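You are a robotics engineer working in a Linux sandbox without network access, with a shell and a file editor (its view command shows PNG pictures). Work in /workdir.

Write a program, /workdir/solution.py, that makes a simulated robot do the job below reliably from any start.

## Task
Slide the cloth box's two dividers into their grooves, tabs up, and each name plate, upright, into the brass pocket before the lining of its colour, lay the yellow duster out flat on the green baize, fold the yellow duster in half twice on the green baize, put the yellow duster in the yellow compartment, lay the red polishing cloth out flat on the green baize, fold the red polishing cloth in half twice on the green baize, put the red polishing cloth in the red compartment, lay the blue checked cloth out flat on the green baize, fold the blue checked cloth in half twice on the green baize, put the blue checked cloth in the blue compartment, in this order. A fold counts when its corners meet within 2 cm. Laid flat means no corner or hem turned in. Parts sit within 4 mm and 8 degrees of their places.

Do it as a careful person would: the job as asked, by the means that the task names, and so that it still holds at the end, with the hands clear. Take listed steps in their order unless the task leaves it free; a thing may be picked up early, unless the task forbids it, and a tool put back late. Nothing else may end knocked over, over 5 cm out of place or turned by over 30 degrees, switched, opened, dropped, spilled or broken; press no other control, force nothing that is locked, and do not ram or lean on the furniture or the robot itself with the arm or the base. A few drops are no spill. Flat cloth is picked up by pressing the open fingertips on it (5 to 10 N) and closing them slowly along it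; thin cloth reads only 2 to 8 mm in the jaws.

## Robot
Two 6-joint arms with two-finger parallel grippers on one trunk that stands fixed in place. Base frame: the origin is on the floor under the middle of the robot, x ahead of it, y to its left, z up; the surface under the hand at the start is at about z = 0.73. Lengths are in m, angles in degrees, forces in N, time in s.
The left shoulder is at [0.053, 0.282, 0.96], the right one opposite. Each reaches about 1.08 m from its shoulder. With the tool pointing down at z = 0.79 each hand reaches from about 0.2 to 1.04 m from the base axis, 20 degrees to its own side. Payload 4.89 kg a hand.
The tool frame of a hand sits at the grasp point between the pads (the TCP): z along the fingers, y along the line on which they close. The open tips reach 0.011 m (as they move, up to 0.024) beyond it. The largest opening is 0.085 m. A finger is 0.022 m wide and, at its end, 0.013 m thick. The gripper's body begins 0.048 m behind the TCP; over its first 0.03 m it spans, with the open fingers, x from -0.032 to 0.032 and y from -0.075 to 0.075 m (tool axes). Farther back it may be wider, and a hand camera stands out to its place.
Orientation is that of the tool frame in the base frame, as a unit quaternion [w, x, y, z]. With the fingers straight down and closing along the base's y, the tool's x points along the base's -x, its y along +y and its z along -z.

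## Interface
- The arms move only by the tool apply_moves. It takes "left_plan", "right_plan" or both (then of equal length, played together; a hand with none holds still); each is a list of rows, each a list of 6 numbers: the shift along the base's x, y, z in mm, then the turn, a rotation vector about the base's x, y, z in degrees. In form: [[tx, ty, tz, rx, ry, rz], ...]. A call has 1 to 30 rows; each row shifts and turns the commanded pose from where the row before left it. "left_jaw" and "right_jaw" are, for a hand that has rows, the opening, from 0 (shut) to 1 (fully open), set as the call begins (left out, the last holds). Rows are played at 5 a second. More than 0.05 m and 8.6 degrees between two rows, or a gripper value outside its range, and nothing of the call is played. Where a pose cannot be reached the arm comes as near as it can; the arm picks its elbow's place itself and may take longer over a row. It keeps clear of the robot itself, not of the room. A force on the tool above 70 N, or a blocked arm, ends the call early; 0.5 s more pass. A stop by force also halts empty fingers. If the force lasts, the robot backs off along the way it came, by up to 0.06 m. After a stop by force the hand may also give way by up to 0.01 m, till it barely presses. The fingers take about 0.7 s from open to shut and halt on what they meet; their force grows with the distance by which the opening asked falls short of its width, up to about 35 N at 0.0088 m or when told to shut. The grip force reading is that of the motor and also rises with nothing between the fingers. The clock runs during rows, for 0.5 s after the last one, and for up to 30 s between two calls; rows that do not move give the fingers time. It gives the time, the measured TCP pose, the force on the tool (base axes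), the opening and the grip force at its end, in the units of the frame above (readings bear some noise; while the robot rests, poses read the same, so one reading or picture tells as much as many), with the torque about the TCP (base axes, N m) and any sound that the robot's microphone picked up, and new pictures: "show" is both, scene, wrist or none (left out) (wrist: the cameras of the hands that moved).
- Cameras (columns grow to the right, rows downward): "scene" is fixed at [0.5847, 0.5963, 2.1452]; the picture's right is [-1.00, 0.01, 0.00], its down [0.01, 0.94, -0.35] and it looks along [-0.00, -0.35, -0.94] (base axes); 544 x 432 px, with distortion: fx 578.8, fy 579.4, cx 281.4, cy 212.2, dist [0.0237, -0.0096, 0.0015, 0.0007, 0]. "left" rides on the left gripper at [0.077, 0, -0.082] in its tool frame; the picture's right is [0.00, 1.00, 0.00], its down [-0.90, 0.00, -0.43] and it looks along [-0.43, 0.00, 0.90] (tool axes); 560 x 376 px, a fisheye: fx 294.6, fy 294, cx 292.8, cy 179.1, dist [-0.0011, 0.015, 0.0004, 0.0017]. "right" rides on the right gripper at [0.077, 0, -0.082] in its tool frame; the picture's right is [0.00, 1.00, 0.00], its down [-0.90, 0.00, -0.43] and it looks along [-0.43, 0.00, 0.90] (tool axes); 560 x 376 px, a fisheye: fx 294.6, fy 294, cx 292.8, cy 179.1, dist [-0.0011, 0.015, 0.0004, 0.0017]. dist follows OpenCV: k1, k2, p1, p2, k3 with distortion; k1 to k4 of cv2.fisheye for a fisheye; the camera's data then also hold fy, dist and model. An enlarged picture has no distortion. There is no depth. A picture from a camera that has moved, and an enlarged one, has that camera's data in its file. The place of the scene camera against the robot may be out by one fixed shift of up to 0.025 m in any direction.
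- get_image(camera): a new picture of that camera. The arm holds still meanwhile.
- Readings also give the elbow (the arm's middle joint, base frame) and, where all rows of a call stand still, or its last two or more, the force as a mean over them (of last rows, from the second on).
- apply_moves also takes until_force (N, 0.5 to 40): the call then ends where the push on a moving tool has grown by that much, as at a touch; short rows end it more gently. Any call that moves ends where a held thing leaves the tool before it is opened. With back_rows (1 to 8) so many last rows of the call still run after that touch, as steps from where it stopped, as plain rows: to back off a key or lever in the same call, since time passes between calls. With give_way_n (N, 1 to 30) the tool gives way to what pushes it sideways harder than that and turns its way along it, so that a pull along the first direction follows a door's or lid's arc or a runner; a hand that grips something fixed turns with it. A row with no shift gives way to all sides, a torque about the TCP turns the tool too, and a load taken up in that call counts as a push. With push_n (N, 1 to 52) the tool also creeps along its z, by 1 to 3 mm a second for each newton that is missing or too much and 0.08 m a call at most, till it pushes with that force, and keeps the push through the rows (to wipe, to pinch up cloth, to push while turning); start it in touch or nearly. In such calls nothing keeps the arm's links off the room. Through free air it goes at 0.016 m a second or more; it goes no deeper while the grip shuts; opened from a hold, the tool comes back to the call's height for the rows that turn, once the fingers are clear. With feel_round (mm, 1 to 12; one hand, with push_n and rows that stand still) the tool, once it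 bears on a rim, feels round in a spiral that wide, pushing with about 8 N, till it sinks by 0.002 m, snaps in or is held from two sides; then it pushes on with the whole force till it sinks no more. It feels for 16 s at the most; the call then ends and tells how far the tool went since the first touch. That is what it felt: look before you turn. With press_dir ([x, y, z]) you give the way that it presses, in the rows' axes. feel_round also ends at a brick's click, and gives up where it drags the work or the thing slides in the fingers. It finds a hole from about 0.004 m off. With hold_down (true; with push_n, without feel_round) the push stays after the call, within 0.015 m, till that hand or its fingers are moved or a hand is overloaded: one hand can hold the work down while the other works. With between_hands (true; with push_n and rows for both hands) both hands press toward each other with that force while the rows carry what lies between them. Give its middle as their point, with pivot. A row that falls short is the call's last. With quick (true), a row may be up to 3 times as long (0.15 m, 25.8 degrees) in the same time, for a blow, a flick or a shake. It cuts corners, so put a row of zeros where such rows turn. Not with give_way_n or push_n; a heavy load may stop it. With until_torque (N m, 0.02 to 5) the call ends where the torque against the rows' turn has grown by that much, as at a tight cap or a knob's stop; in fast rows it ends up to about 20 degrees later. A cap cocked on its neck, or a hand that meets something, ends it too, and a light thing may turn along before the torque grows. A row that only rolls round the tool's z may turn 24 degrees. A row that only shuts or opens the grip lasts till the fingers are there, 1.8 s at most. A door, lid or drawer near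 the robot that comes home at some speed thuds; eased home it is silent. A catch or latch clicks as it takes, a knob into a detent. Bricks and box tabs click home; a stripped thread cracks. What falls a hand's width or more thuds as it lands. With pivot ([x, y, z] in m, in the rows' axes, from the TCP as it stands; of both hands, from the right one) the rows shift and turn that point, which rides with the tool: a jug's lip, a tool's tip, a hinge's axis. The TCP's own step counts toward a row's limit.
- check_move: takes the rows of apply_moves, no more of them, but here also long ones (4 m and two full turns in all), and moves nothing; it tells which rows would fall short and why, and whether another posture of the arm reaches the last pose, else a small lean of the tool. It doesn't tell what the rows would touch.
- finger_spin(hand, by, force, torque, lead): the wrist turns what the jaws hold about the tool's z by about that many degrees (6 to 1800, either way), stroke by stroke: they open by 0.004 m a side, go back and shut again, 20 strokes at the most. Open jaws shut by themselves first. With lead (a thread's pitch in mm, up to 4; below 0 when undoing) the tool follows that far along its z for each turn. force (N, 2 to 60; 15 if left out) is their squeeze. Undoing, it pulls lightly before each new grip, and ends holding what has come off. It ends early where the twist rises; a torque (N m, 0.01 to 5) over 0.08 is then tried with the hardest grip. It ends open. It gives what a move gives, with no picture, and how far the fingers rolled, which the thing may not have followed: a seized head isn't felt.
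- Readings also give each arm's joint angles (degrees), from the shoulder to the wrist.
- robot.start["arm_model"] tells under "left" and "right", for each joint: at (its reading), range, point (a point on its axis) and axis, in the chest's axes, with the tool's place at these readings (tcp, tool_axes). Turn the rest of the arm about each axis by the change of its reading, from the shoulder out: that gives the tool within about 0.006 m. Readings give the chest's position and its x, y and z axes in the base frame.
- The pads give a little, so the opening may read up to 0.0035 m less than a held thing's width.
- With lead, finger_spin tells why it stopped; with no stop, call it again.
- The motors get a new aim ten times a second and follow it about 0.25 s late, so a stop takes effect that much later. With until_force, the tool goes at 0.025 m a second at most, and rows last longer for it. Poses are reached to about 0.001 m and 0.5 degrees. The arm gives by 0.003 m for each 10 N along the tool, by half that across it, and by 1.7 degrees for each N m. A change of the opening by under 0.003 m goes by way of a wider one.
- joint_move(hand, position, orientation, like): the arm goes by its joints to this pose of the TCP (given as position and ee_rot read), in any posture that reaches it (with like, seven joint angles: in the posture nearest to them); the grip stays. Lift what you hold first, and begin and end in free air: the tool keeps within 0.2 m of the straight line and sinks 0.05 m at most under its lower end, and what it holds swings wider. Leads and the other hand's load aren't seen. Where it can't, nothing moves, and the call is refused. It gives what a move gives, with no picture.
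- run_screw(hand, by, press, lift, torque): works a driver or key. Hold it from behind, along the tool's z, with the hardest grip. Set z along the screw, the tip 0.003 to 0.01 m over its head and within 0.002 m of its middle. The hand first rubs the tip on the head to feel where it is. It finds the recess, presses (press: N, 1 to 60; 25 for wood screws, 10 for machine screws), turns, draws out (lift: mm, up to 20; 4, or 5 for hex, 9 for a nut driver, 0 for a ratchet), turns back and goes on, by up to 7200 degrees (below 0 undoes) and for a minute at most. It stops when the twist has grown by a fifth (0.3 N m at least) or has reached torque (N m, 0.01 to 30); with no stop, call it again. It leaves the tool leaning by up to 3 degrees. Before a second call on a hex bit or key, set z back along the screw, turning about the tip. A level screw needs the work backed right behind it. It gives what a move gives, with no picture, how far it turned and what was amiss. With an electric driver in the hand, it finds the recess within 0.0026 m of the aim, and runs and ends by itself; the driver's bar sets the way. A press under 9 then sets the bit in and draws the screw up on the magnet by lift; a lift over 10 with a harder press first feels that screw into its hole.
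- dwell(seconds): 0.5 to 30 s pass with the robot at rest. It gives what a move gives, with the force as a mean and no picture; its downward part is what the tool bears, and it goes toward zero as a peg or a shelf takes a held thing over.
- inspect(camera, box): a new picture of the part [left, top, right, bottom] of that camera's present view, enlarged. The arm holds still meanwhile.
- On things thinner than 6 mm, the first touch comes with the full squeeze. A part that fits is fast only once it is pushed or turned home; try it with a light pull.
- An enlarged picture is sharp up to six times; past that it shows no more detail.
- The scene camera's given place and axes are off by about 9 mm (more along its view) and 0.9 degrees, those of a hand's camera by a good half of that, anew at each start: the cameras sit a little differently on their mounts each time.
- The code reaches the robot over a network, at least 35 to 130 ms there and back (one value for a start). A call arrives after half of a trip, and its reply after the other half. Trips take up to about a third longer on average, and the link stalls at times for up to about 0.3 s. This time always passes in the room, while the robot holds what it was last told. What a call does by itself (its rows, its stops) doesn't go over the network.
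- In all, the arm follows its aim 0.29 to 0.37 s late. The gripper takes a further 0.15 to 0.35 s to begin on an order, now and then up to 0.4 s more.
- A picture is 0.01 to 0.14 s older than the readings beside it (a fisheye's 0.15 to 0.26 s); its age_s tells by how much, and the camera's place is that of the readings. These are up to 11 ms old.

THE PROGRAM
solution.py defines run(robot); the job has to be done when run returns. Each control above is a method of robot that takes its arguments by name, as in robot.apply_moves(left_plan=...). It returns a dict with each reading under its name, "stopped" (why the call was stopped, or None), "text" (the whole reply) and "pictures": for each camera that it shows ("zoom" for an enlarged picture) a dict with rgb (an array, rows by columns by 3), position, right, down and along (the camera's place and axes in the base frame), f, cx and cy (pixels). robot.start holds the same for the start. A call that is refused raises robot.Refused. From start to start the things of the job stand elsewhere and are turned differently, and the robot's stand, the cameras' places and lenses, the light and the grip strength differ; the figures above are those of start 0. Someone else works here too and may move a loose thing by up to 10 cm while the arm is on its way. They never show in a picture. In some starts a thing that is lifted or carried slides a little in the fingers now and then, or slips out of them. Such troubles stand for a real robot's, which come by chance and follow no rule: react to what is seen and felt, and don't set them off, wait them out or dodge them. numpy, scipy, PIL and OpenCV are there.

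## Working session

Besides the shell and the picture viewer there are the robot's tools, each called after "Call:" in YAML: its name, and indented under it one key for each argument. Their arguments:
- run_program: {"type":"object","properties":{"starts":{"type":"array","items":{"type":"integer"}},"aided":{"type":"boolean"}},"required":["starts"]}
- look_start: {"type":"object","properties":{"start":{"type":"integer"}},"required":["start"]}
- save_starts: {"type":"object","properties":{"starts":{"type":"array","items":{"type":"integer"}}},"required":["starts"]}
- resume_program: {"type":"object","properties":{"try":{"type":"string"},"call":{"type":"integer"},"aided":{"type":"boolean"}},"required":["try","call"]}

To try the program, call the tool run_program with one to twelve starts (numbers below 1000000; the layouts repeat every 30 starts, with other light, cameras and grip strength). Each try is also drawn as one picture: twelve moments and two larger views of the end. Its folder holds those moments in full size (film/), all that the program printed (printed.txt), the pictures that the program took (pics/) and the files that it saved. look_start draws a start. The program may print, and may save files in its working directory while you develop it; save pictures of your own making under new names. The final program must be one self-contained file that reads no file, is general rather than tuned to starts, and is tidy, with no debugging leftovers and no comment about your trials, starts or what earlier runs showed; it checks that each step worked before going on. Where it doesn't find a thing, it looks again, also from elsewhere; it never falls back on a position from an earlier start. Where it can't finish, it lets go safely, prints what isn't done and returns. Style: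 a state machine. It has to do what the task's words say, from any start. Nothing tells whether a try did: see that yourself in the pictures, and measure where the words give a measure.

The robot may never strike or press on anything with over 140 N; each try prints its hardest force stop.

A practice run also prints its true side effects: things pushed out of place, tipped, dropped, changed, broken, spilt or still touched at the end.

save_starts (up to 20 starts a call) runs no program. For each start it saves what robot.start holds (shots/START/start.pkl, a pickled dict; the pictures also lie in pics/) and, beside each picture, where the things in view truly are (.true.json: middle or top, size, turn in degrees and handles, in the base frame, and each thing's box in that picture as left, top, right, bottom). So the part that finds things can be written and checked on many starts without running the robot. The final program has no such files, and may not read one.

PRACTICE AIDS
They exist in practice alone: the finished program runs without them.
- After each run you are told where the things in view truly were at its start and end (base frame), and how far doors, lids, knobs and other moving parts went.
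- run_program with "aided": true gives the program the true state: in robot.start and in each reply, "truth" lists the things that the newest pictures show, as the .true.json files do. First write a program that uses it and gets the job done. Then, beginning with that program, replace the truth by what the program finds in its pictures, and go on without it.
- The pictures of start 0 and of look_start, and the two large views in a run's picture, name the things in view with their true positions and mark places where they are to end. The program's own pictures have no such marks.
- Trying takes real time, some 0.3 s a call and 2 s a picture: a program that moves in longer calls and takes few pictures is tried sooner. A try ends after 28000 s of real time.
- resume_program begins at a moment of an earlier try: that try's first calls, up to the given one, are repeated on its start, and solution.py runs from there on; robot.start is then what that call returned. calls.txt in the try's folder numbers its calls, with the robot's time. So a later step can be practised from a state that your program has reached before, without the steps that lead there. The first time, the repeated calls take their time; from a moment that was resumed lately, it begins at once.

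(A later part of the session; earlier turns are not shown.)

```bash
cd /workdir && grep -l check_move exp/* src/* 2>/dev/null; grep -h -i -A6 "check" runs/00[3-9]*/printed.txt runs/01*/printed.txt runs/00*/log.txt 2>/dev/null | grep -v "checked" | cut -c1-400 | head -30; cat runs/021_start3/log.txt | sed -n 1,110p | cut -c1-200
```

```text
exp/e7.py
move 1.3486478328704834 1.8 [0.5498, 0.4502, 1.0008] None
move 1.5930259227752686 3.9 [0.8835, -0.1507, 0.8853] None
pic 1.356292963027954 {'right': {'position': array([ 0.8065, -0.1499,  0.9672]), 'right': array([-3.0e-04,  1.0e+00, -1.5e-03]), 'down': array([9.035e-01, 9.000e-04, 4.287e-01]), 'along': array([ 0.4287, -0.0012, -0.9035]), 'f': 294.6, 'cx': 292.8, 'cy': 179.1, 'fy': 294.0, 'dist': array([-0.0011,  0.015 ,  0.0004,  0.0017]), 'model': 'fisheye', 'age_s': 0.238, 'rgb': (376, 560, 3)}}
taken
pic 0.9646384716033936 {'zoom': {'position': array([ 0.8065, -0.15  ,  0.9669]), 'right': array([-4.0e-04,  1.0e+00, -1.3e-03]), 'down': array([9.034e-01, 8.000e-04, 4.289e-01]), 'along': array([ 0.4289, -0.001 , -0.9034]), 'f': 1060.4, 'cx': 374.5, 'cy': 632.3, 'age_s': 0.231, 'rgb': (560, 560, 3)}}
3.60 times; it has an f, cx and cy of its own
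[c1 t2 r2]   mv  R7 [ 0.4291 -0.0183  0.9819] F[-0.51, -0.44, -0.38] T[-0.01, -0.02, -0.04] w85.1 L7 [0.6929 0.77   0.9951] F[1.28, 0.58, 0.53] T[-0.02, 0.03, 0.0] w85.2 {'quick': True} 
[c2 t2 r4]   look left
[c3 t4 r5]   mv  R4 [ 0.4269 -0.0198  0.9798] F[0.06, 0.05, -0.05] T[0.03, 0.01, 0.0] w85.1 L4 [0.6864 0.6284 0.9955] F[-0.29, -1.39, -0.02] T[0.01, 0.01, 0.05] w85.2 {'quick': True} 
[c4 t4 r7]   look left
[c5 t5 r8]   mv  R1 [ 0.4269 -0.0197  0.9798] F[-0.2, 0.3, 0.6] T[-0.01, -0.01, -0.04] w85.1 {'quick': True} 
[c6 t7 r10]   mv  L3 [0.6138 0.7346 0.8558] F[0.6, -0.8, -0.1] T[-0.01, 0.01, 0.0] w44.3 {'quick': True} 
[c7 t8 r11]   mv  L3 [0.6047 0.7365 0.7701] F[0.3, 0.3, -0.5] T[0.02, 0.0, 0.0] w44.3  
[c8 t10 r14]   mv  L5 [0.6055 0.7363 0.7534] F[0.0, 0.0, 2.5] T[0.0, -0.04, 0.0] w44.3 {'until_force': 4} ["stopped in row 5 (left hand): the force on the tool changed by as much as was asked; the com
[c9 t11 r16]   mv  L2 [0.6053 0.7365 0.7531] F[-0.12, -0.6, 5.06] T[-0.11, -0.12, -0.02] w44.3 {'push_n': 7} 
[c10 t13 r24]   mv  L2 [0.6056 0.7369 0.756 ] F[0.81, 0.2, 7.12] T[0.04, -0.08, 0.0] w3.0 {'push_n': 7} 
[c11 t14 r27]   mv  L2 [0.6048 0.7361 0.8134] F[0.1, 0.2, -0.2] T[-0.01, -0.01, -0.04] w3.0  
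[c12 t20 r48]   mv  L26 [0.4461 0.1897 0.7692] F[-0.4, 0.1, -0.6] T[-0.02, 0.03, 0.08] w3.0  
[c13 t22 r51]   mv  L1 [0.4466 0.1896 0.7691] F[-0.25, -0.05, 0.22] T[-0.02, 0.0, 0.03] w20.4  
[c14 t23 r53]   mv  L1 [0.4468 0.1611 0.7698] F[-0.2, -0.1, 0.2] T[0.02, -0.03, 0.01] w20.4  
[c15 t24 r55]   mv  L2 [0.4461 0.1615 0.8511] F[1.1, 1.0, -0.3] T[-0.01, 0.04, 0.0] w20.4  
[c16 t27 r58]   mv  L12 [0.4681 0.4349 1.0197] F[-0.25, 1.46, 0.66] T[0.0, 0.0, 0.0] w85.3 R12 [0.4661 0.2461 1.0237] F[-0.23, 0.93, 0.8] T[0.02, -0.01, 0.02] w85.1 {'quick': True} 
[c17 t27 r60]   look left
[c18 t27 r63]   look right
[c18 t27 r63] state red area 0.03 sides [0.0122 0.3266 0.001  0.3274] stray 0.0653 [(101, 5), (105, 6), (87, 2), (87, 2)] {'centre': [0.44, 0.327, 0.74], 'corners': [[0.415, 0.486, 0.731], [0.432, 0.1
[c18 t27 r63] hold leg [ 0.4935  0.327   0.     96.3585  0.1542  0.    ] flip False
[c19 t30 r64]   mv  L3 [0.4822 0.4024 0.8449] F[0.4, 0.0, -0.1] T[0.03, 0.0, -0.01] w44.1 R3 [0.5061 0.2481 0.8433] F[0.4, -0.1, 0.9] T[0.01, 0.0, -0.03] w44.0 {'quick': True} 
[c20 t31 r67]   mv  L4 [0.4885 0.4054 0.7542] F[-0.5, -0.5, 12.3] T[-0.05, 0.36, -0.01] w45.1 R4 [0.4997 0.2508 0.7539] F[-0.4, 0.4, -0.2] T[-0.01, 0.05, 0.03] w44.0  
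[c21 t32 r70]   mv  L2 [0.4885 0.4054 0.7547] F[-0.19, -1.6, 8.48] T[-0.03, 0.19, 0.02] w45.0 R2 [0.5004 0.2505 0.7532] F[-0.6, -0.94, 6.52] T[-0.05, 0.3, 0.09] w44.4 {'push_n': 7} 
[c22 t35 r84]   mv  L2 [0.4877 0.4057 0.7573] F[-2.18, -0.22, 6.94] T[0.03, 0.12, 0.02] w0.0 R2 [0.5003 0.2504 0.7556] F[0.28, -0.23, 7.12] T[-0.04, -0.09, -0.01] w1.5 {'push_n': 7} 
[c23 t37 r95]   mv  L1 [0.4878 0.4058 0.7573] F[0.01, -0.07, 1.47] T[0.01, -0.03, -0.01] w30.0 R1 [0.5001 0.2503 0.7554] F[0.43, 0.22, 0.94] T[-0.01, -0.01, -0.03] w30.4  
[c23 t37 r95] trouble the cloth was not caught by both hands
[c24 t38 r98]   mv  L1 [0.4878 0.4058 0.7574] F[0.11, 0.11, 0.68] T[-0.06, 0.03, -0.03] w30.0 R1 [0.5002 0.2504 0.7554] F[-0.04, 0.0, 0.03] T[-0.01, -0.01, -0.01] w30.4  
[c25 t39 r101]   mv  L2 [0.4891 0.4046 0.8331] F[-0.9, 0.2, -0.4] T[0.0, 0.03, 0.01] w30.0 R2 [0.5018 0.2509 0.8311] F[-0.4, -0.6, -0.3] T[-0.03, 0.02, 0.03] w30.4  
[c26 t41 r103]   mv  L6 [0.4664 0.4381 1.0251] F[-0.93, -0.09, 0.86] T[0.0, -0.01, 0.01] w84.8 R6 [0.4657 0.2439 1.0298] F[-0.19, -0.6, 0.79] T[-0.01, 0.0, 0.0] w85.1 {'quick': True} 
[c27 t41 r105]   look left
[c28 t41 r107]   look right
[c28 t41 r108] state red area 0.0341 sides [0.0643 0.3373 0.002  0.325 ] stray 0.0819 [(120, 4), (89, 1), (88, 1), (88, 1)] {'centre': [0.448, 0.331, 0.737], 'corners': [[0.444, 0.497, 0.731], [0.436,
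[c28 t41 r108] hold skew [ 0.4543  0.3273  0.     93.501   0.297   0.    ] flip None
[c29 t44 r110]   mv  L3 [0.4463 0.4713 0.8401] F[-0.1, -0.1, -0.4] T[0.0, 0.0, 0.0] w43.9 R3 [0.463  0.1853 0.8362] F[0.9, 0.1, -0.2] T[0.02, 0.0, -0.03] w44.1 {'quick': True} 
[c30 t46 r112]   mv  L4 [0.4445 0.4766 0.7566] F[-1.0, 0.2, 1.3] T[0.01, -0.02, 0.02] w43.9 R4 [0.4623 0.1762 0.7547] F[-0.1, -0.6, 0.7] T[0.01, 0.01, 0.01] w44.1  
[c31 t47 r115]   mv  L2 [0.4443 0.4769 0.7537] F[-0.39, 0.1, 1.83] T[-0.04, -0.08, -0.03] w43.9 R2 [0.4626 0.1764 0.7539] F[-0.57, -1.08, 5.47] T[0.0, 0.07, -0.03] w44.1 {'push_n': 7} 
[c32 t48 r117]   mv  L2 [0.4445 0.4769 0.7535] F[-0.67, -0.03, 5.05] T[-0.02, -0.12, 0.0] w43.9 R2 [0.4626 0.1764 0.754 ] F[-1.31, -1.56, 7.61] T[-0.03, 0.02, -0.05] w44.1 {'push_n': 7} 
[c33 t54 r136]   mv  L2 [0.4452 0.4768 0.7558] F[1.97, 0.45, 7.85] T[-0.07, -0.09, -0.02] w3.6 R2 [0.4625 0.1769 0.756 ] F[-0.03, 0.81, 6.83] T[0.03, -0.03, 0.01] w4.7 {'push_n': 7} 
[c34 t56 r143]   mv  L5 [0.4447 0.4646 0.9543] F[0.0, 0.5, 0.4] T[0.02, 0.02, -0.03] w3.6 R5 [0.4649 0.1881 0.9515] F[0.7, 0.1, -1.2] T[0.01, -0.01, -0.02] w2.3  
[c35 t58 r148]   mv  L3 [0.3575 0.4791 1.0408] F[-0.1, -0.5, -0.3] T[-0.01, 0.03, 0.01] w3.6 R3 [0.3539 0.2014 1.0445] F[0.4, -0.1, -0.5] T[-0.01, 0.0, -0.01] w2.3  
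[c36 t60 r157]   mv  L20 [0.3586 0.5175 1.0418] F[-0.5, -2.4, -0.3] T[0.0, -0.02, 0.0] w3.6 R20 [0.356  0.1631 1.0436] F[0.0, 2.1, 0.1] T[0.02, 0.01, -0.02] w2.3 {'until_force': 2} ["stopped in row 10
[c36 t60 r157] taut 0.29696970256921124 0.3482366604223847
[c37 t64 r167]   mv  L13 [0.5563 0.5166 0.7637] F[-0.1, -1.7, -0.2] T[-0.03, 0.03, 0.01] w3.6 R13 [0.5585 0.1647 0.7667] F[-0.9, 1.0, 0.8] T[0.03, 0.05, -0.01] w2.3  
[c38 t65 r170]   mv  L1 [0.5566 0.5179 0.7639] F[-0.05, -0.42, -0.01] T[0.03, -0.01, 0.02] w18.5 R1 [0.5594 0.1643 0.7666] F[0.07, 0.55, -0.02] T[0.03, 0.01, -0.01] w17.8  
[c39 t68 r173]   mv  L4 [0.5882 0.5138 0.7904] F[0.5, -0.2, 0.1] T[-0.03, 0.02, 0.0] w18.5 R4 [0.5835 0.1672 0.7884] F[-0.8, 0.0, 0.6] T[0.02, 0.01, -0.01] w17.8  
[c40 t70 r175]   mv  L6 [0.4692 0.4338 1.0276] F[-2.0, -0.74, 0.68] T[0.01, 0.0, 0.03] w85.1 R6 [0.4688 0.2483 1.02  ] F[-0.85, 0.1, 0.81] T[-0.01, -0.01, -0.01] w85.3 {'quick': True} 
[c41 t70 r176]   look left
[c42 t70 r178]   look right
[c42 t70 r178] state red area 0.0393 sides [0.029  0.35   0.2635 0.2654] stray 0.0116 [(91, 4), (125, 1), (31, 0), (93, 1)] {'centre': [0.527, 0.324, 0.734], 'corners': [[0.388, 0.338, 0.731], [0.574,
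[c42 t70 r178] hold hem [  0.4849   0.2447   0.     132.1241   0.2344   0.    ] flip True
[c43 t72 r180]   mv  L4 [0.4048 0.3317 0.8419] F[0.4, 0.5, -0.6] T[0.02, -0.01, 0.0] w44.0 R4 [0.5601 0.1555 0.843 ] F[0.3, 0.1, -0.3] T[0.02, 0.01, -0.02] w44.6 {'quick': True} 
[c44 t74 r182]   mv  L4 [0.4071 0.3321 0.7529] F[-0.3, 1.7, 12.7] T[0.28, -0.18, 0.05] w44.3 R4 [0.5648 0.1596 0.756 ] F[0.1, 0.0, 0.6] T[0.01, 0.04, -0.04] w44.6  
[c45 t75 r184]   mv  L2 [0.4064 0.3317 0.7533] F[-0.92, 1.13, 9.26] T[0.21, -0.15, 0.03] w44.3 R2 [0.5653 0.1599 0.7538] F[-0.22, -0.15, 3.69] T[0.09, -0.1, 0.01] w44.7 {'push_n': 7} 
[c46 t81 r204]   mv  L2 [0.4057 0.3316 0.7556] F[-0.74, 0.01, 8.2] T[-0.04, 0.09, 0.03] w2.4 R2 [0.5663 0.1604 0.7562] F[1.02, 1.5, 7.24] T[0.06, -0.09, -0.04] w3.6 {'push_n': 7} 
[c47 t84 r214]   mv  L5 [0.4145 0.3218 0.9526] F[-0.1, 0.2, -0.9] T[0.02, -0.01, 0.02] w2.4 R5 [0.5561 0.1665 0.9506] F[0.2, 0.9, -0.2] T[-0.01, -0.01, 0.02] w3.6  
[c48 t86 r223]   mv  L6 [0.3544 0.4496 1.0455] F[0.7, 0.8, -0.1] T[-0.02, -0.02, 0.02] w2.4 R6 [0.3593 0.2313 1.0447] F[0.3, 0.4, -1.5] T[0.03, -0.02, 0.05] w3.6  
[c49 t88 r228]   mv  L20 [0.3558 0.463  1.0454] F[-0.8, -1.3, -0.9] T[-0.02, 0.03, 0.06] w2.4 R20 [0.3583 0.2176 1.0453] F[0.3, 1.4, -0.1] T[0.06, 0.03, 0.03] w3.6 {'until_force': 2} ["stopped in row 
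[c49 t88 r228] taut 0.23439196451263847 0.23937960968582545
[c50 t91 r243]   mv  L14 [0.58   0.4616 0.7635] F[-0.5, -0.4, 0.4] T[-0.03, -0.05, 0.07] w2.4 R14 [0.5802 0.2244 0.7646] F[0.1, 0.1, 2.2] T[0.0, 0.08, 0.02] w3.6  
[c51 t93 r247]   mv  L1 [0.5811 0.4612 0.7636] F[-0.35, -0.22, -0.02] T[0.0, -0.01, -0.03] w17.8 R1 [0.5799 0.2247 0.7634] F[-0.02, -0.14, 0.72] T[-0.03, 0.01, 0.02] w17.7  
[c52 t94 r251]   mv  L4 [0.6087 0.4595 0.7892] F[-0.4, -0.6, 0.1] T[0.02, 0.03, 0.05] w17.8 R4 [0.6076 0.2164 0.7906] F[0.8, 0.3, 0.4] T[0.0, -0.01, -0.01] w17.7  
[c53 t96 r252]   mv  L2 [0.5655 0.4616 0.7891] F[-0.3, 0.0, 0.5] T[0.0, 0.04, 0.02] w0.2 R2 [0.5673 0.2216 0.7906] F[0.6, -1.0, 0.6] T[0.01, 0.02, -0.01] w0.0  
[c54 t97 r254]   mv  L3 [0.5659 0.4598 0.756 ] F[-0.1, -0.2, 1.4] T[0.04, 0.01, 0.0] w0.2 R3 [0.5655 0.222  0.7559] F[0.0, 0.9, 5.0] T[0.07, -0.02, 0.01] w0.0  
[c55 t98 r257]   mv  L2 [0.5659 0.4599 0.7557] F[-1.01, -0.17, 6.52] T[0.01, 0.03, 0.01] w0.2 R2 [0.5656 0.2221 0.7559] F[-0.1, -0.54, 5.61] T[0.08, -0.05, 0.04] w0.0 {'push_n': 7} 
[c56 t100 r260]   mv  L2 [0.5722 0.4603 0.756 ] F[-0.9, 1.1, 8.0] T[0.06, 0.02, 0.0] w11.0 R2 [0.57   0.2227 0.756 ] F[-1.8, -0.5, 7.7] T[0.04, -0.01, 0.0] w11.0 {'push_n': 7} 
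[c57 t101 r263]   mv  L2 [0.5775 0.4603 0.7556] F[-2.3, 0.6, 7.4] T[0.02, 0.04, -0.02] w23.2 R2 [0.5755 0.2227 0.7558] F[-2.1, 0.2, 7.1] T[0.1, 0.04, 0.0] w23.4 {'push_n': 7} 
[c58 t103 r267]   mv  L2 [0.5834 0.4606 0.7548] F[-0.9, 0.3, 5.3] T[-0.04, 0.05, 0.0] w34.1 R2 [0.5816 0.2227 0.7548] F[-1.2, -0.9, 7.4] T[0.05, 0.04, 0.01] w34.4 {'push_n': 7} 
[c59 t104 r268]   mv  L1 [0.583  0.4582 0.7944] F[-0.4, 1.1, -0.3] T[0.04, -0.02, 0.02] w34.1 R1 [0.5827 0.2242 0.7932] F[-0.1, -0.1, 0.3] T[0.0, 0.04, -0.01] w34.0  
[c60 t106 r270]   mv  L6 [0.4696 0.4361 1.0204] F[-1.25, -0.35, 0.8] T[-0.02, -0.03, 0.01] w84.8 R6 [0.4658 0.244  1.0202] F[-0.75, 0.05, 0.57] T[-0.03, -0.02, -0.01] w85.2 {'quick': True} 
[c61 t106 r272]   look left
[c62 t106 r273]   look right
[c62 t106 r274] state red area 0.0606 sides [0.2048 0.2557 0.2693 0.2699] stray 0.0325 [(93, 2), (42, 0), (87, 7), (85, 0)] {'centre': [0.507, 0.333, 0.734], 'corners': [[0.344, 0.441, 0.738], [0.436,
[c62 t106 r274] hold hem [  0.3967   0.3144   0.     109.945    0.2367   0.    ] flip True
[c63 t109 r276]   mv  L3 [0.3635 0.4221 0.845 ] F[0.4, -0.4, -0.1] T[0.02, 0.01, 0.01] w43.5 R3 [0.4356 0.1976 0.8437] F[-0.3, 0.2, -0.8] T[0.02, 0.01, 0.02] w44.0 {'quick': True} 
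[c64 t110 r277]   mv  L4 [0.3542 0.4216 0.7565] F[-0.2, -0.3, 1.4] T[0.01, -0.04, -0.01] w43.5 R4 [0.4376 0.2075 0.7548] F[-0.4, 0.5, 0.8] T[-0.02, -0.01, 0.0] w44.0  
[c65 t112 r279]   mv  L2 [0.3541 0.422  0.7542] F[0.0, -0.88, 3.44] T[-0.01, -0.17, -0.03] w44.0 R2 [0.438  0.2075 0.7533] F[-0.67, -0.09, 6.18] T[0.06, -0.24, 0.04] w44.6 {'push_n': 7} 
[c66 t114 r284]   mv  L2 [0.3549 0.4223 0.757 ] F[2.06, 1.56, 8.55] T[0.02, -0.13, 0.08] w2.3 R2 [0.4389 0.2073 0.7556] F[1.17, -0.61, 7.96] T[-0.05, -0.08, 0.01] w2.4 {'push_n': 7} 
[c67 t115 r289]   mv  L5 [0.3588 0.4092 0.9555] F[0.4, -0.1, -0.7] T[-0.03, 0.0, 0.01] w2.3 R5 [0.4327 0.2154 0.9513] F[0.2, 0.5, 0.0] T[-0.02, -0.02, 0.04] w2.1  
[c68 t117 r294]   mv  L3 [0.3578 0.4529 1.0421] F[-0.7, 0.1, 0.9] T[0.01, -0.02, 0.03] w2.3 R3 [0.3566 0.2291 1.045 ] F[-0.7, 0.3, -0.5] T[-0.01, -0.05, 0.05] w2.4  
[c69 t118 r300]   mv  L20 [0.3584 0.4621 1.0425] F[0.7, -1.4, -0.4] T[0.01, 0.01, 0.05] w2.3 R20 [0.358  0.2181 1.0452] F[0.8, 1.7, -0.1] T[0.06, 0.1, -0.03] w1.9 {'until_force': 2} ["stopped in row 4
[c69 t118 r300] taut 0.23673024630192466 0.23810355058368654
[c70 t122 r313]   mv  L14 [0.5818 0.461  0.762 ] F[0.5, -0.9, -0.1] T[-0.03, 0.01, 0.04] w2.3 R14 [0.5805 0.22   0.7614] F[-0.8, 0.8, 0.9] T[0.05, 0.05, -0.01] w2.2  
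[c71 t123 r316]   mv  L1 [0.5817 0.461  0.7621] F[-0.02, -0.03, 0.01] T[0.02, 0.04, -0.02] w18.7 R1 [0.5804 0.22   0.7615] F[-0.05, 0.28, 0.24] T[0.02, -0.03, -0.01] w18.4  
[c72 t125 r319]   mv  L4 [0.6091 0.4598 0.7917] F[0.5, -0.6, 0.0] T[0.01, 0.03, 0.02] w18.7 R4 [0.6078 0.2234 0.7908] F[-0.5, 0.5, -0.4] T[-0.02, -0.01, 0.0] w18.4  
[c73 t127 r320]   mv  L2 [0.5609 0.4583 0.7909] F[0.3, 0.7, 0.2] T[-0.02, -0.01, -0.02] w0.2 R2 [0.5677 0.2174 0.7868] F[-0.6, 0.0, 0.1] T[-0.01, 0.0, 0.01] w0.0  
[c74 t128 r321]   mv  L3 [0.5673 0.4596 0.7558] F[0.1, -0.3, 2.0] T[0.06, -0.03, -0.01] w0.2 R3 [0.5646 0.2235 0.7575] F[0.2, -0.2, 0.4] T[-0.02, 0.01, 0.0] w0.0  
[c75 t129 r323]   mv  L2 [0.5674 0.4597 0.7555] F[-2.11, -1.16, 7.69] T[0.04, 0.02, -0.01] w0.2 R2 [0.5645 0.2234 0.7555] F[-0.8, -0.66, 4.13] T[-0.06, 0.01, 0.0] w0.0 {'push_n': 7} 
[c76 t131 r327]   mv  L2 [0.573  0.4596 0.7561] F[-1.5, 0.5, 6.3] T[0.04, 0.06, 0.02] w11.1 R2 [0.5711 0.2243 0.7559] F[0.8, -0.6, 7.6] T[-0.1, 0.06, 0.01] w10.7 {'push_n': 7} 
[c77 t133 r330]   mv  L2 [0.5791 0.4597 0.7559] F[0.7, 0.3, 4.6] T[0.04, 0.01, -0.02] w23.1 R2 [0.5765 0.224  0.7555] F[1.0, 0.0, 7.7] T[-0.03, 0.04, 0.02] w22.8 {'push_n': 7} 
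[c78 t134 r334]   mv  L2 [0.584  0.4596 0.755 ] F[0.1, 0.6, 4.9] T[0.0, 0.03, -0.02] w33.8 R2 [0.5814 0.2238 0.7551] F[0.0, -0.2, 4.1] T[-0.02, 0.04, -0.01] w33.4 {'push_n': 7} 
[c79 t135 r336]   mv  L1 [0.586  0.4597 0.7932] F[0.2, 0.2, 0.5] T[-0.02, 0.01, 0.02] w33.8 R1 [0.5827 0.2237 0.7952] F[0.2, -0.4, 0.1] T[-0.02, -0.02, 0.01] w33.4  
[c80 t137 r337]   mv  L6 [0.4639 0.4339 1.0247] F[-1.55, -0.35, 0.36] T[-0.06, -0.04, -0.03] w84.8 R6 [0.4673 0.245  1.0213] F[-0.79, -0.37, 0.22] T[0.0, -0.02, 0.01] w85.6 {'quick': True} 
[c81 t137 r339]   look left
[c82 t137 r341]   look right
[c82 t137 r341] state red area 0.0739 sides [0.27  0.265 0.275 0.27 ] stray 0.0063 [(93, 2), (88, 3), (76, 4), (89, 3)] {'centre': [0.476, 0.337, 0.732], 'corners': [[0.341, 0.475, 0.731], [0.342, 0.2
[c82 t137 r341] FLAT after 4
[c82 t137 r341] fold stand [ 0.4787  0.3367  0.     89.8929  0.2355  0.    ] (0, 0) (0, 0) 1
[c83 t140 r343]   mv  L3 [0.4818 0.4558 0.8392] F[-0.8, -0.7, 0.7] T[-0.02, 0.0, 0.0] w50.2 R3 [0.479  0.2196 0.8421] F[0.0, -0.1, 0.0] T[0.0, -0.02, -0.03] w50.1 {'quick': True} 
[c84 t142 r344]   mv  L4 [0.4777 0.4538 0.7539] F[0.7, -0.2, 0.2] T[0.0, -0.01, 0.0] w50.2 R4 [0.4779 0.2189 0.7528] F[0.0, -0.6, 2.4] T[0.03, -0.03, 0.03] w50.1  
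[c85 t143 r346]   mv  L2 [0.4778 0.4537 0.7525] F[-0.77, -0.67, 6.81] T[0.02, 0.05, -0.01] w50.3 R2 [0.478  0.219  0.7526] F[0.23, -0.29, 4.84] T[-0.09, 0.04, -0.01] w50.1 {'push_n': 7} 
[c86 t149 r359]   mv  L2 [0.4785 0.4538 0.7559] F[0.25, -1.04, 7.9] T[0.04, 0.03, 0.02] w2.3 R2 [0.478  0.2194 0.7562] F[0.74, 1.38, 6.38] T[0.0, 0.01, -0.02] w2.8 {'push_n': 7} 
[c87 t150 r363]   mv  L3 [0.4788 0.4544 0.7923] F[-0.7, 0.0, 0.9] T[0.0, -0.01, 0.02] w2.3 R3 [0.4797 0.2206 0.7905] F[0.2, -1.7, 0.1] T[-0.03, 0.06, 0.03] w2.8  
[c88 t152 r367]   mv  L4 [0.4788 0.4549 0.8908] F[0.3, -0.3, -0.2] T[0.0, 0.03, -0.02] w2.3 R4 [0.4787 0.2172 0.8887] F[0.4, -0.4, -1.5] T[0.01, 0.03, 0.0] w2.8  
[c89 t154 r371]   mv  L5 [0.3611 0.4563 0.8876] F[-0.4, -0.7, 0.8] T[0.01, 0.0, -0.01] w2.3 R5 [0.3589 0.2213 0.8899] F[0.4, -0.1, -0.2] T[0.04, 0.04, 0.0] w2.8  
[c90 t157 r380]   mv  L12 [0.5184 0.4589 0.7645] F[0.0, 0.1, 0.1] T[-0.01, 0.0, -0.01] w2.3 R12 [0.5189 0.2244 0.7625] F[0.7, 0.0, 0.3] T[0.01, -0.02, -0.04] w2.8  
[c91 t158 r384]   mv  L1 [0.5183 0.4591 0.7642] F[-0.17, 0.02, -0.06] T[-0.01, 0.02, -0.01] w18.5 R1 [0.5188 0.2244 0.7624] F[-0.32, 0.21, 0.04] T[0.01, 0.02, -0.01] w17.8  
[c92 t160 r386]   mv  L3 [0.5463 0.458  0.7878] F[0.3, 0.9, -0.3] T[0.01, -0.01, 0.01] w18.5 R3 [0.5484 0.2224 0.7873] F[-0.7, -0.1, 0.2] T[0.01, 0.0, 0.01] w17.8  
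[c93 t161 r387]   mv  L2 [0.549  0.4588 0.8466] F[0.4, 0.2, -0.7] T[-0.01, 0.0, 0.01] w18.5 R2 [0.5485 0.222  0.849 ] F[-0.3, 0.6, -0.8] T[0.0, 0.01, 0.03] w17.8  
[c94 t163 r388]   mv  L4 [0.4653 0.4396 0.8692] F[-0.74, -0.14, 0.24] T[0.0, -0.01, 0.02] w85.1 R4 [0.4677 0.2406 0.8693] F[-0.27, -0.03, 0.26] T[0.03, -0.01, -0.02] w85.3 {'quick': True} 
[c95 t163 r390]   look left
```

```bash
cd /workdir && head -c 1500 runs/021_start3/calls.txt; echo; grep -h " state " runs/021_start3/log.txt | tail -1; grep -n check_move exp/e7.py; grep -h -i "chk\|check_" runs/0*/printed.txt runs/0*/log.txt | cut -c1-900 | head; ls runs/021_start3; cat runs/007*/printed.txt runs/008*/printed.txt runs/009*/printed.txt 2>/dev/null | cut -c1-500 | head -30
```

```text
1 2.2 s apply_moves
2 2.3 s get_image
3 3.9 s apply_moves
4 4.0 s get_image
5 5.2 s apply_moves
6 7.2 s apply_moves
7 8.5 s apply_moves
8 10.2 s apply_moves
9 11.4 s apply_moves
10 13.3 s apply_moves
11 14.4 s apply_moves
12 20.4 s apply_moves
13 21.7 s apply_moves
14 22.6 s apply_moves
15 23.8 s apply_moves
16 26.9 s apply_moves
17 27.0 s get_image
18 27.2 s get_image
19 29.6 s apply_moves
20 31.2 s apply_moves
21 32.3 s apply_moves
22 34.8 s apply_moves
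23 37.1 s apply_moves
24 38.0 s apply_moves
25 39.1 s apply_moves
26 41.1 s apply_moves
27 41.2 s get_image
28 41.4 s get_image
29 43.8 s apply_moves
30 45.5 s apply_moves
31 46.7 s apply_moves
32 47.8 s apply_moves
33 53.7 s apply_moves
34 55.5 s apply_moves
35 57.7 s apply_moves
36 60.3 s apply_moves
37 63.9 s apply_moves
38 65.3 s apply_moves
39 67.7 s apply_moves
40 69.7 s apply_moves
41 69.8 s get_image
42 70.0 s get_image
43 72.5 s apply_moves
44 74.2 s apply_moves
45 75.3 s apply_moves
46 81.2 s apply_moves
47 83.8 s apply_moves
48 86.0 s apply_moves
49 87.7 s apply_moves
50 91.4 s apply_moves
51 92.7 s apply_moves
52 94.3 s apply_moves
53 95.5 s apply_moves
54 96.8 s apply_moves
55 98.0 s apply_moves
56 99.7 s apply_moves
57 101.4 s apply_moves
58 103.1 s apply_moves
59 104.2 s apply_moves
60 106.1 s apply_moves
61 106.2 s get_image
62 106.4 s get_image
63 108.8 s apply_moves
64 110.4 s apply_moves
65 111.5 s apply_moves
66 113.5 s apply_moves
67 115.2 s apply_moves
68 116.7 s apply_moves
69 118.2 s apply_moves
70 12
[c82 t137 r341] state red area 0.0739 sides [0.27  0.265 0.275 0.27 ] stray 0.0063 [(93, 2), (88, 3), (76, 4), (89, 3)] {'centre': [0.476, 0.337, 0.732], 'corners': [[0.341, 0.475, 0.731], [0.342, 0.2, 0.735], [0.61, 0.202, 0.742], [0.615, 0.473, 0.734]], 'top_z': 0.744}
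10:        return robot.check_move(**rows)
calls.txt
dbg
film
film.png
log.txt
pics
printed.txt
solution.py
views
Traceback (most recent call last):
  File "solution.py", line 681, in run
    c=np.array(tr['yellow duster']['middle'])
               ~~~~~~~~~~~~~~~~~~~^^^^^^^^^^
KeyError: 'middle'
Traceback (most recent call last):
  File "solution.py", line 681, in run
    c=np.array(tr['yellow duster']['middle'])
               ~~~~~~~~~~~~~~~~~~~^^^^^^^^^^
KeyError: 'middle'
Traceback (most recent call last):
  File "solution.py", line 681, in run
    c=np.array(tr['yellow duster']['middle'])
               ~~~~~~~~~~~~~~~~~~~^^^^^^^^^^
KeyError: 'middle'
Traceback (most recent call last):
```

```bash
cd /workdir && cat exp/e7.py; grep -l "would" runs/0*/printed.txt runs/0*/log.txt | head -5; grep -h check runs/0*/calls.txt | head -3 | cut -c1-300
```

```text
def run(robot):
    body,table=setup(robot)
    rng=np.random.default_rng(1); out=[]
    table.send({h:None for h in HANDS})
    def ask(poses):
        rows={}
        for h,g in poses.items():
            a=body.pose(h); marks=[body.arms[h].between(a,g,s) for s in np.linspace(0,1,4)]
            rows[h+'_plan']=[[float(v) for v in np.r_[(b.p-a.p)*1000,turn_between(a.r,b.r)]] for a,b in zip(marks,marks[1:])]
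        return robot.check_move(**rows)
    while len(out)<90:
        ang=rng.uniform(0,180); n=toward(ang); span=rng.uniform(0.07,0.25); m=table.middle+rng.uniform(-0.08,0.08,2)
        la=rng.uniform(-5,25,2)
        poses={'left':Pose(at(m+n*span/2,0.76),pointing(ang-180,la[0],ang+180)),'right':Pose(at(m-n*span/2,0.76),pointing(ang,la[1],ang))}
        c=body.clearance(poses); sl=min(body.arms[h].slack(poses[h]) for h in HANDS)
        if not -0.04<c<0.05 or sl<0: continue
        r=ask(poses); out.append((c,ang,span,r['text'])); dbg('pair',round(c,3),round(ang),round(span,3),r['text'][:200].replace('\n',' | '))
    dbg(list(r))
    for d in np.arange(0.2,0.36,0.02):
        p=Pose(at(body.arms['left'].base[:2]+d*toward(10),0.76),pointing(-90)); dbg('near',round(d,2),round(body.arms['left'].slack(p),3),ask({'left':p})['text'][:200])
    for d in np.arange(0.88,0.95,0.01):
        p=Pose(at(body.arms['left'].base[:2]+d*toward(0),0.76),pointing(0)); dbg('far',round(d,2),round(body.arms['left'].slack(p),3),ask({'left':p})['text'][:200])
runs/011_start0/log.txt
runs/013_start0/log.txt
runs/017_start2/log.txt
runs/017_start26/log.txt
runs/017_start4/log.txt
2 1.3 s check_move
3 1.4 s check_move
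4 1.4 s check_move
```

```bash
cd /workdir && f=$(grep -l "\] pair " runs/0*/log.txt | head -1); echo $f; grep "\] pair " $f | head -6 | cut -c1-330; grep -v "\] pair " $f | tail -17 | cut -c1-260; python3 - $f <<'EOF'
import re,sys,numpy as np
a=[]
for l in open(sys.argv[1]):
    if '] pair ' in l:
        p=l.split(' pair ')[1]; a.append((float(p.split()[0]),'other arm' in p,'short' in p))
a=np.array(sorted(a)); print(np.round(a[:,0][a[:,1]>0],3)); print(np.round(a[:,0][a[:,2]==0],3))
EOF
```

```text
runs/013_start0/log.txt
[c1 t1 r2] pair 0.048 37 0.117 every row is in reach
[c1 t1 r3] pair 0.025 93 0.091 every row is in reach
[c1 t1 r3] pair 0.035 107 0.117 every row is in reach
[c1 t1 r3] pair 0.008 34 0.085 every row is in reach
[c1 t1 r3] pair -0.019 49 0.071 every row is in reach
[c1 t1 r3] pair -0.036 150 0.081 every row is in reach
[c1 t1 r2]   mv  L2 [0.5771 0.4008 0.9802] F[0.6, 0.5, 0.5] w85.2 R2 [ 0.5782 -0.3181  0.9799] F[-0.6, 0.1, 0.4] w85.2 {'quick': True} 
[c1 t1 r22] ['stopped', 'text', 'every row is in reach', 'truth', 'pictures']
[c1 t1 r22] near 0.2 -0.096 left hand would fall short: row 3 (row 3: the arm would meet the robot's body; short by 0.09 m and 21.0 degrees; another posture of the arm reaches the last pose)
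[c1 t1 r22] near 0.22 -0.074 left hand would fall short: row 3 (row 3: the arm would meet the robot's body; short by 0.072 m and 17.0 degrees; another posture of the arm reaches the last pose)
[c1 t1 r23] near 0.24 -0.052 left hand would fall short: row 3 (row 3: the arm would meet the robot's body; short by 0.054 m and 14.0 degrees; another posture of the arm reaches the last pose)
[c1 t1 r23] near 0.26 -0.03 left hand would fall short: row 3 (row 3: the arm would meet the robot's body; short by 0.034 m and 9.0 degrees; no clear posture reaches the last pose from here; it does with the tool turned by [0.0,
[c1 t1 r23] near 0.28 -0.008 left hand would fall short: row 3 (row 3: the arm would meet the robot's body; short by 0.013 m and 3.0 degrees; no clear posture reaches the last pose from here; it does with the tool turned by [0.0,
[c1 t1 r23] near 0.3 0.014 every row is in reach
[c1 t1 r23] near 0.32 0.035 every row is in reach
[c1 t1 r23] near 0.34 0.057 every row is in reach
[c1 t1 r23] far 0.88 0.034 every row is in reach
[c1 t1 r24] far 0.89 0.024 every row is in reach
[c1 t1 r24] far 0.9 0.014 every row is in reach
[c1 t1 r24] far 0.91 0.004 every row is in reach
[c1 t1 r24] far 0.92 -0.006 every row is in reach
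[c1 t1 r24] far 0.93 -0.016 left hand would fall short: row 3 (row 3: joint 3 at its end (1 is at the shoulder); short by 0.005 m and 0.0 degrees; no clear posture reaches the last pose from here; it does with the tool turned by
[c1 t1 r25] far 0.94 -0.026 left hand would fall short: row 3 (row 3: joint 3 at its end (1 is at the shoulder); short by 0.017 m and 0.0 degrees; no clear posture reaches the last pose from here; it does with the tool turned by
[-0.04  -0.035 -0.019]
[-0.037 -0.036 -0.033 -0.028 -0.022 -0.019 -0.017 -0.017 -0.016 -0.015
 -0.015 -0.014 -0.012 -0.011 -0.011 -0.011 -0.011 -0.009 -0.009 -0.007
 -0.007 -0.005 -0.004 -0.004 -0.002 -0.002 -0.001  0.001  0.002  0.002
  0.002  0.004  0.005  0.006  0.006  0.006  0.007  0.007  0.008  0.009
  0.01   0.012  0.013  0.013  0.014  0.014  0.015  0.016  0.016  0.017
  0.017  0.017  0.018  0.023  0.024  0.024  0.025  0.025  0.026  0.026
  0.027  0.027  0.028  0.028  0.028  0.029  0.03   0.031  0.031  0.035
  0.035  0.035  0.036  0.036  0.036  0.038  0.04   0.042  0.042  0.042
  0.045  0.045  0.045  0.046  0.047  0.048  0.049]
```

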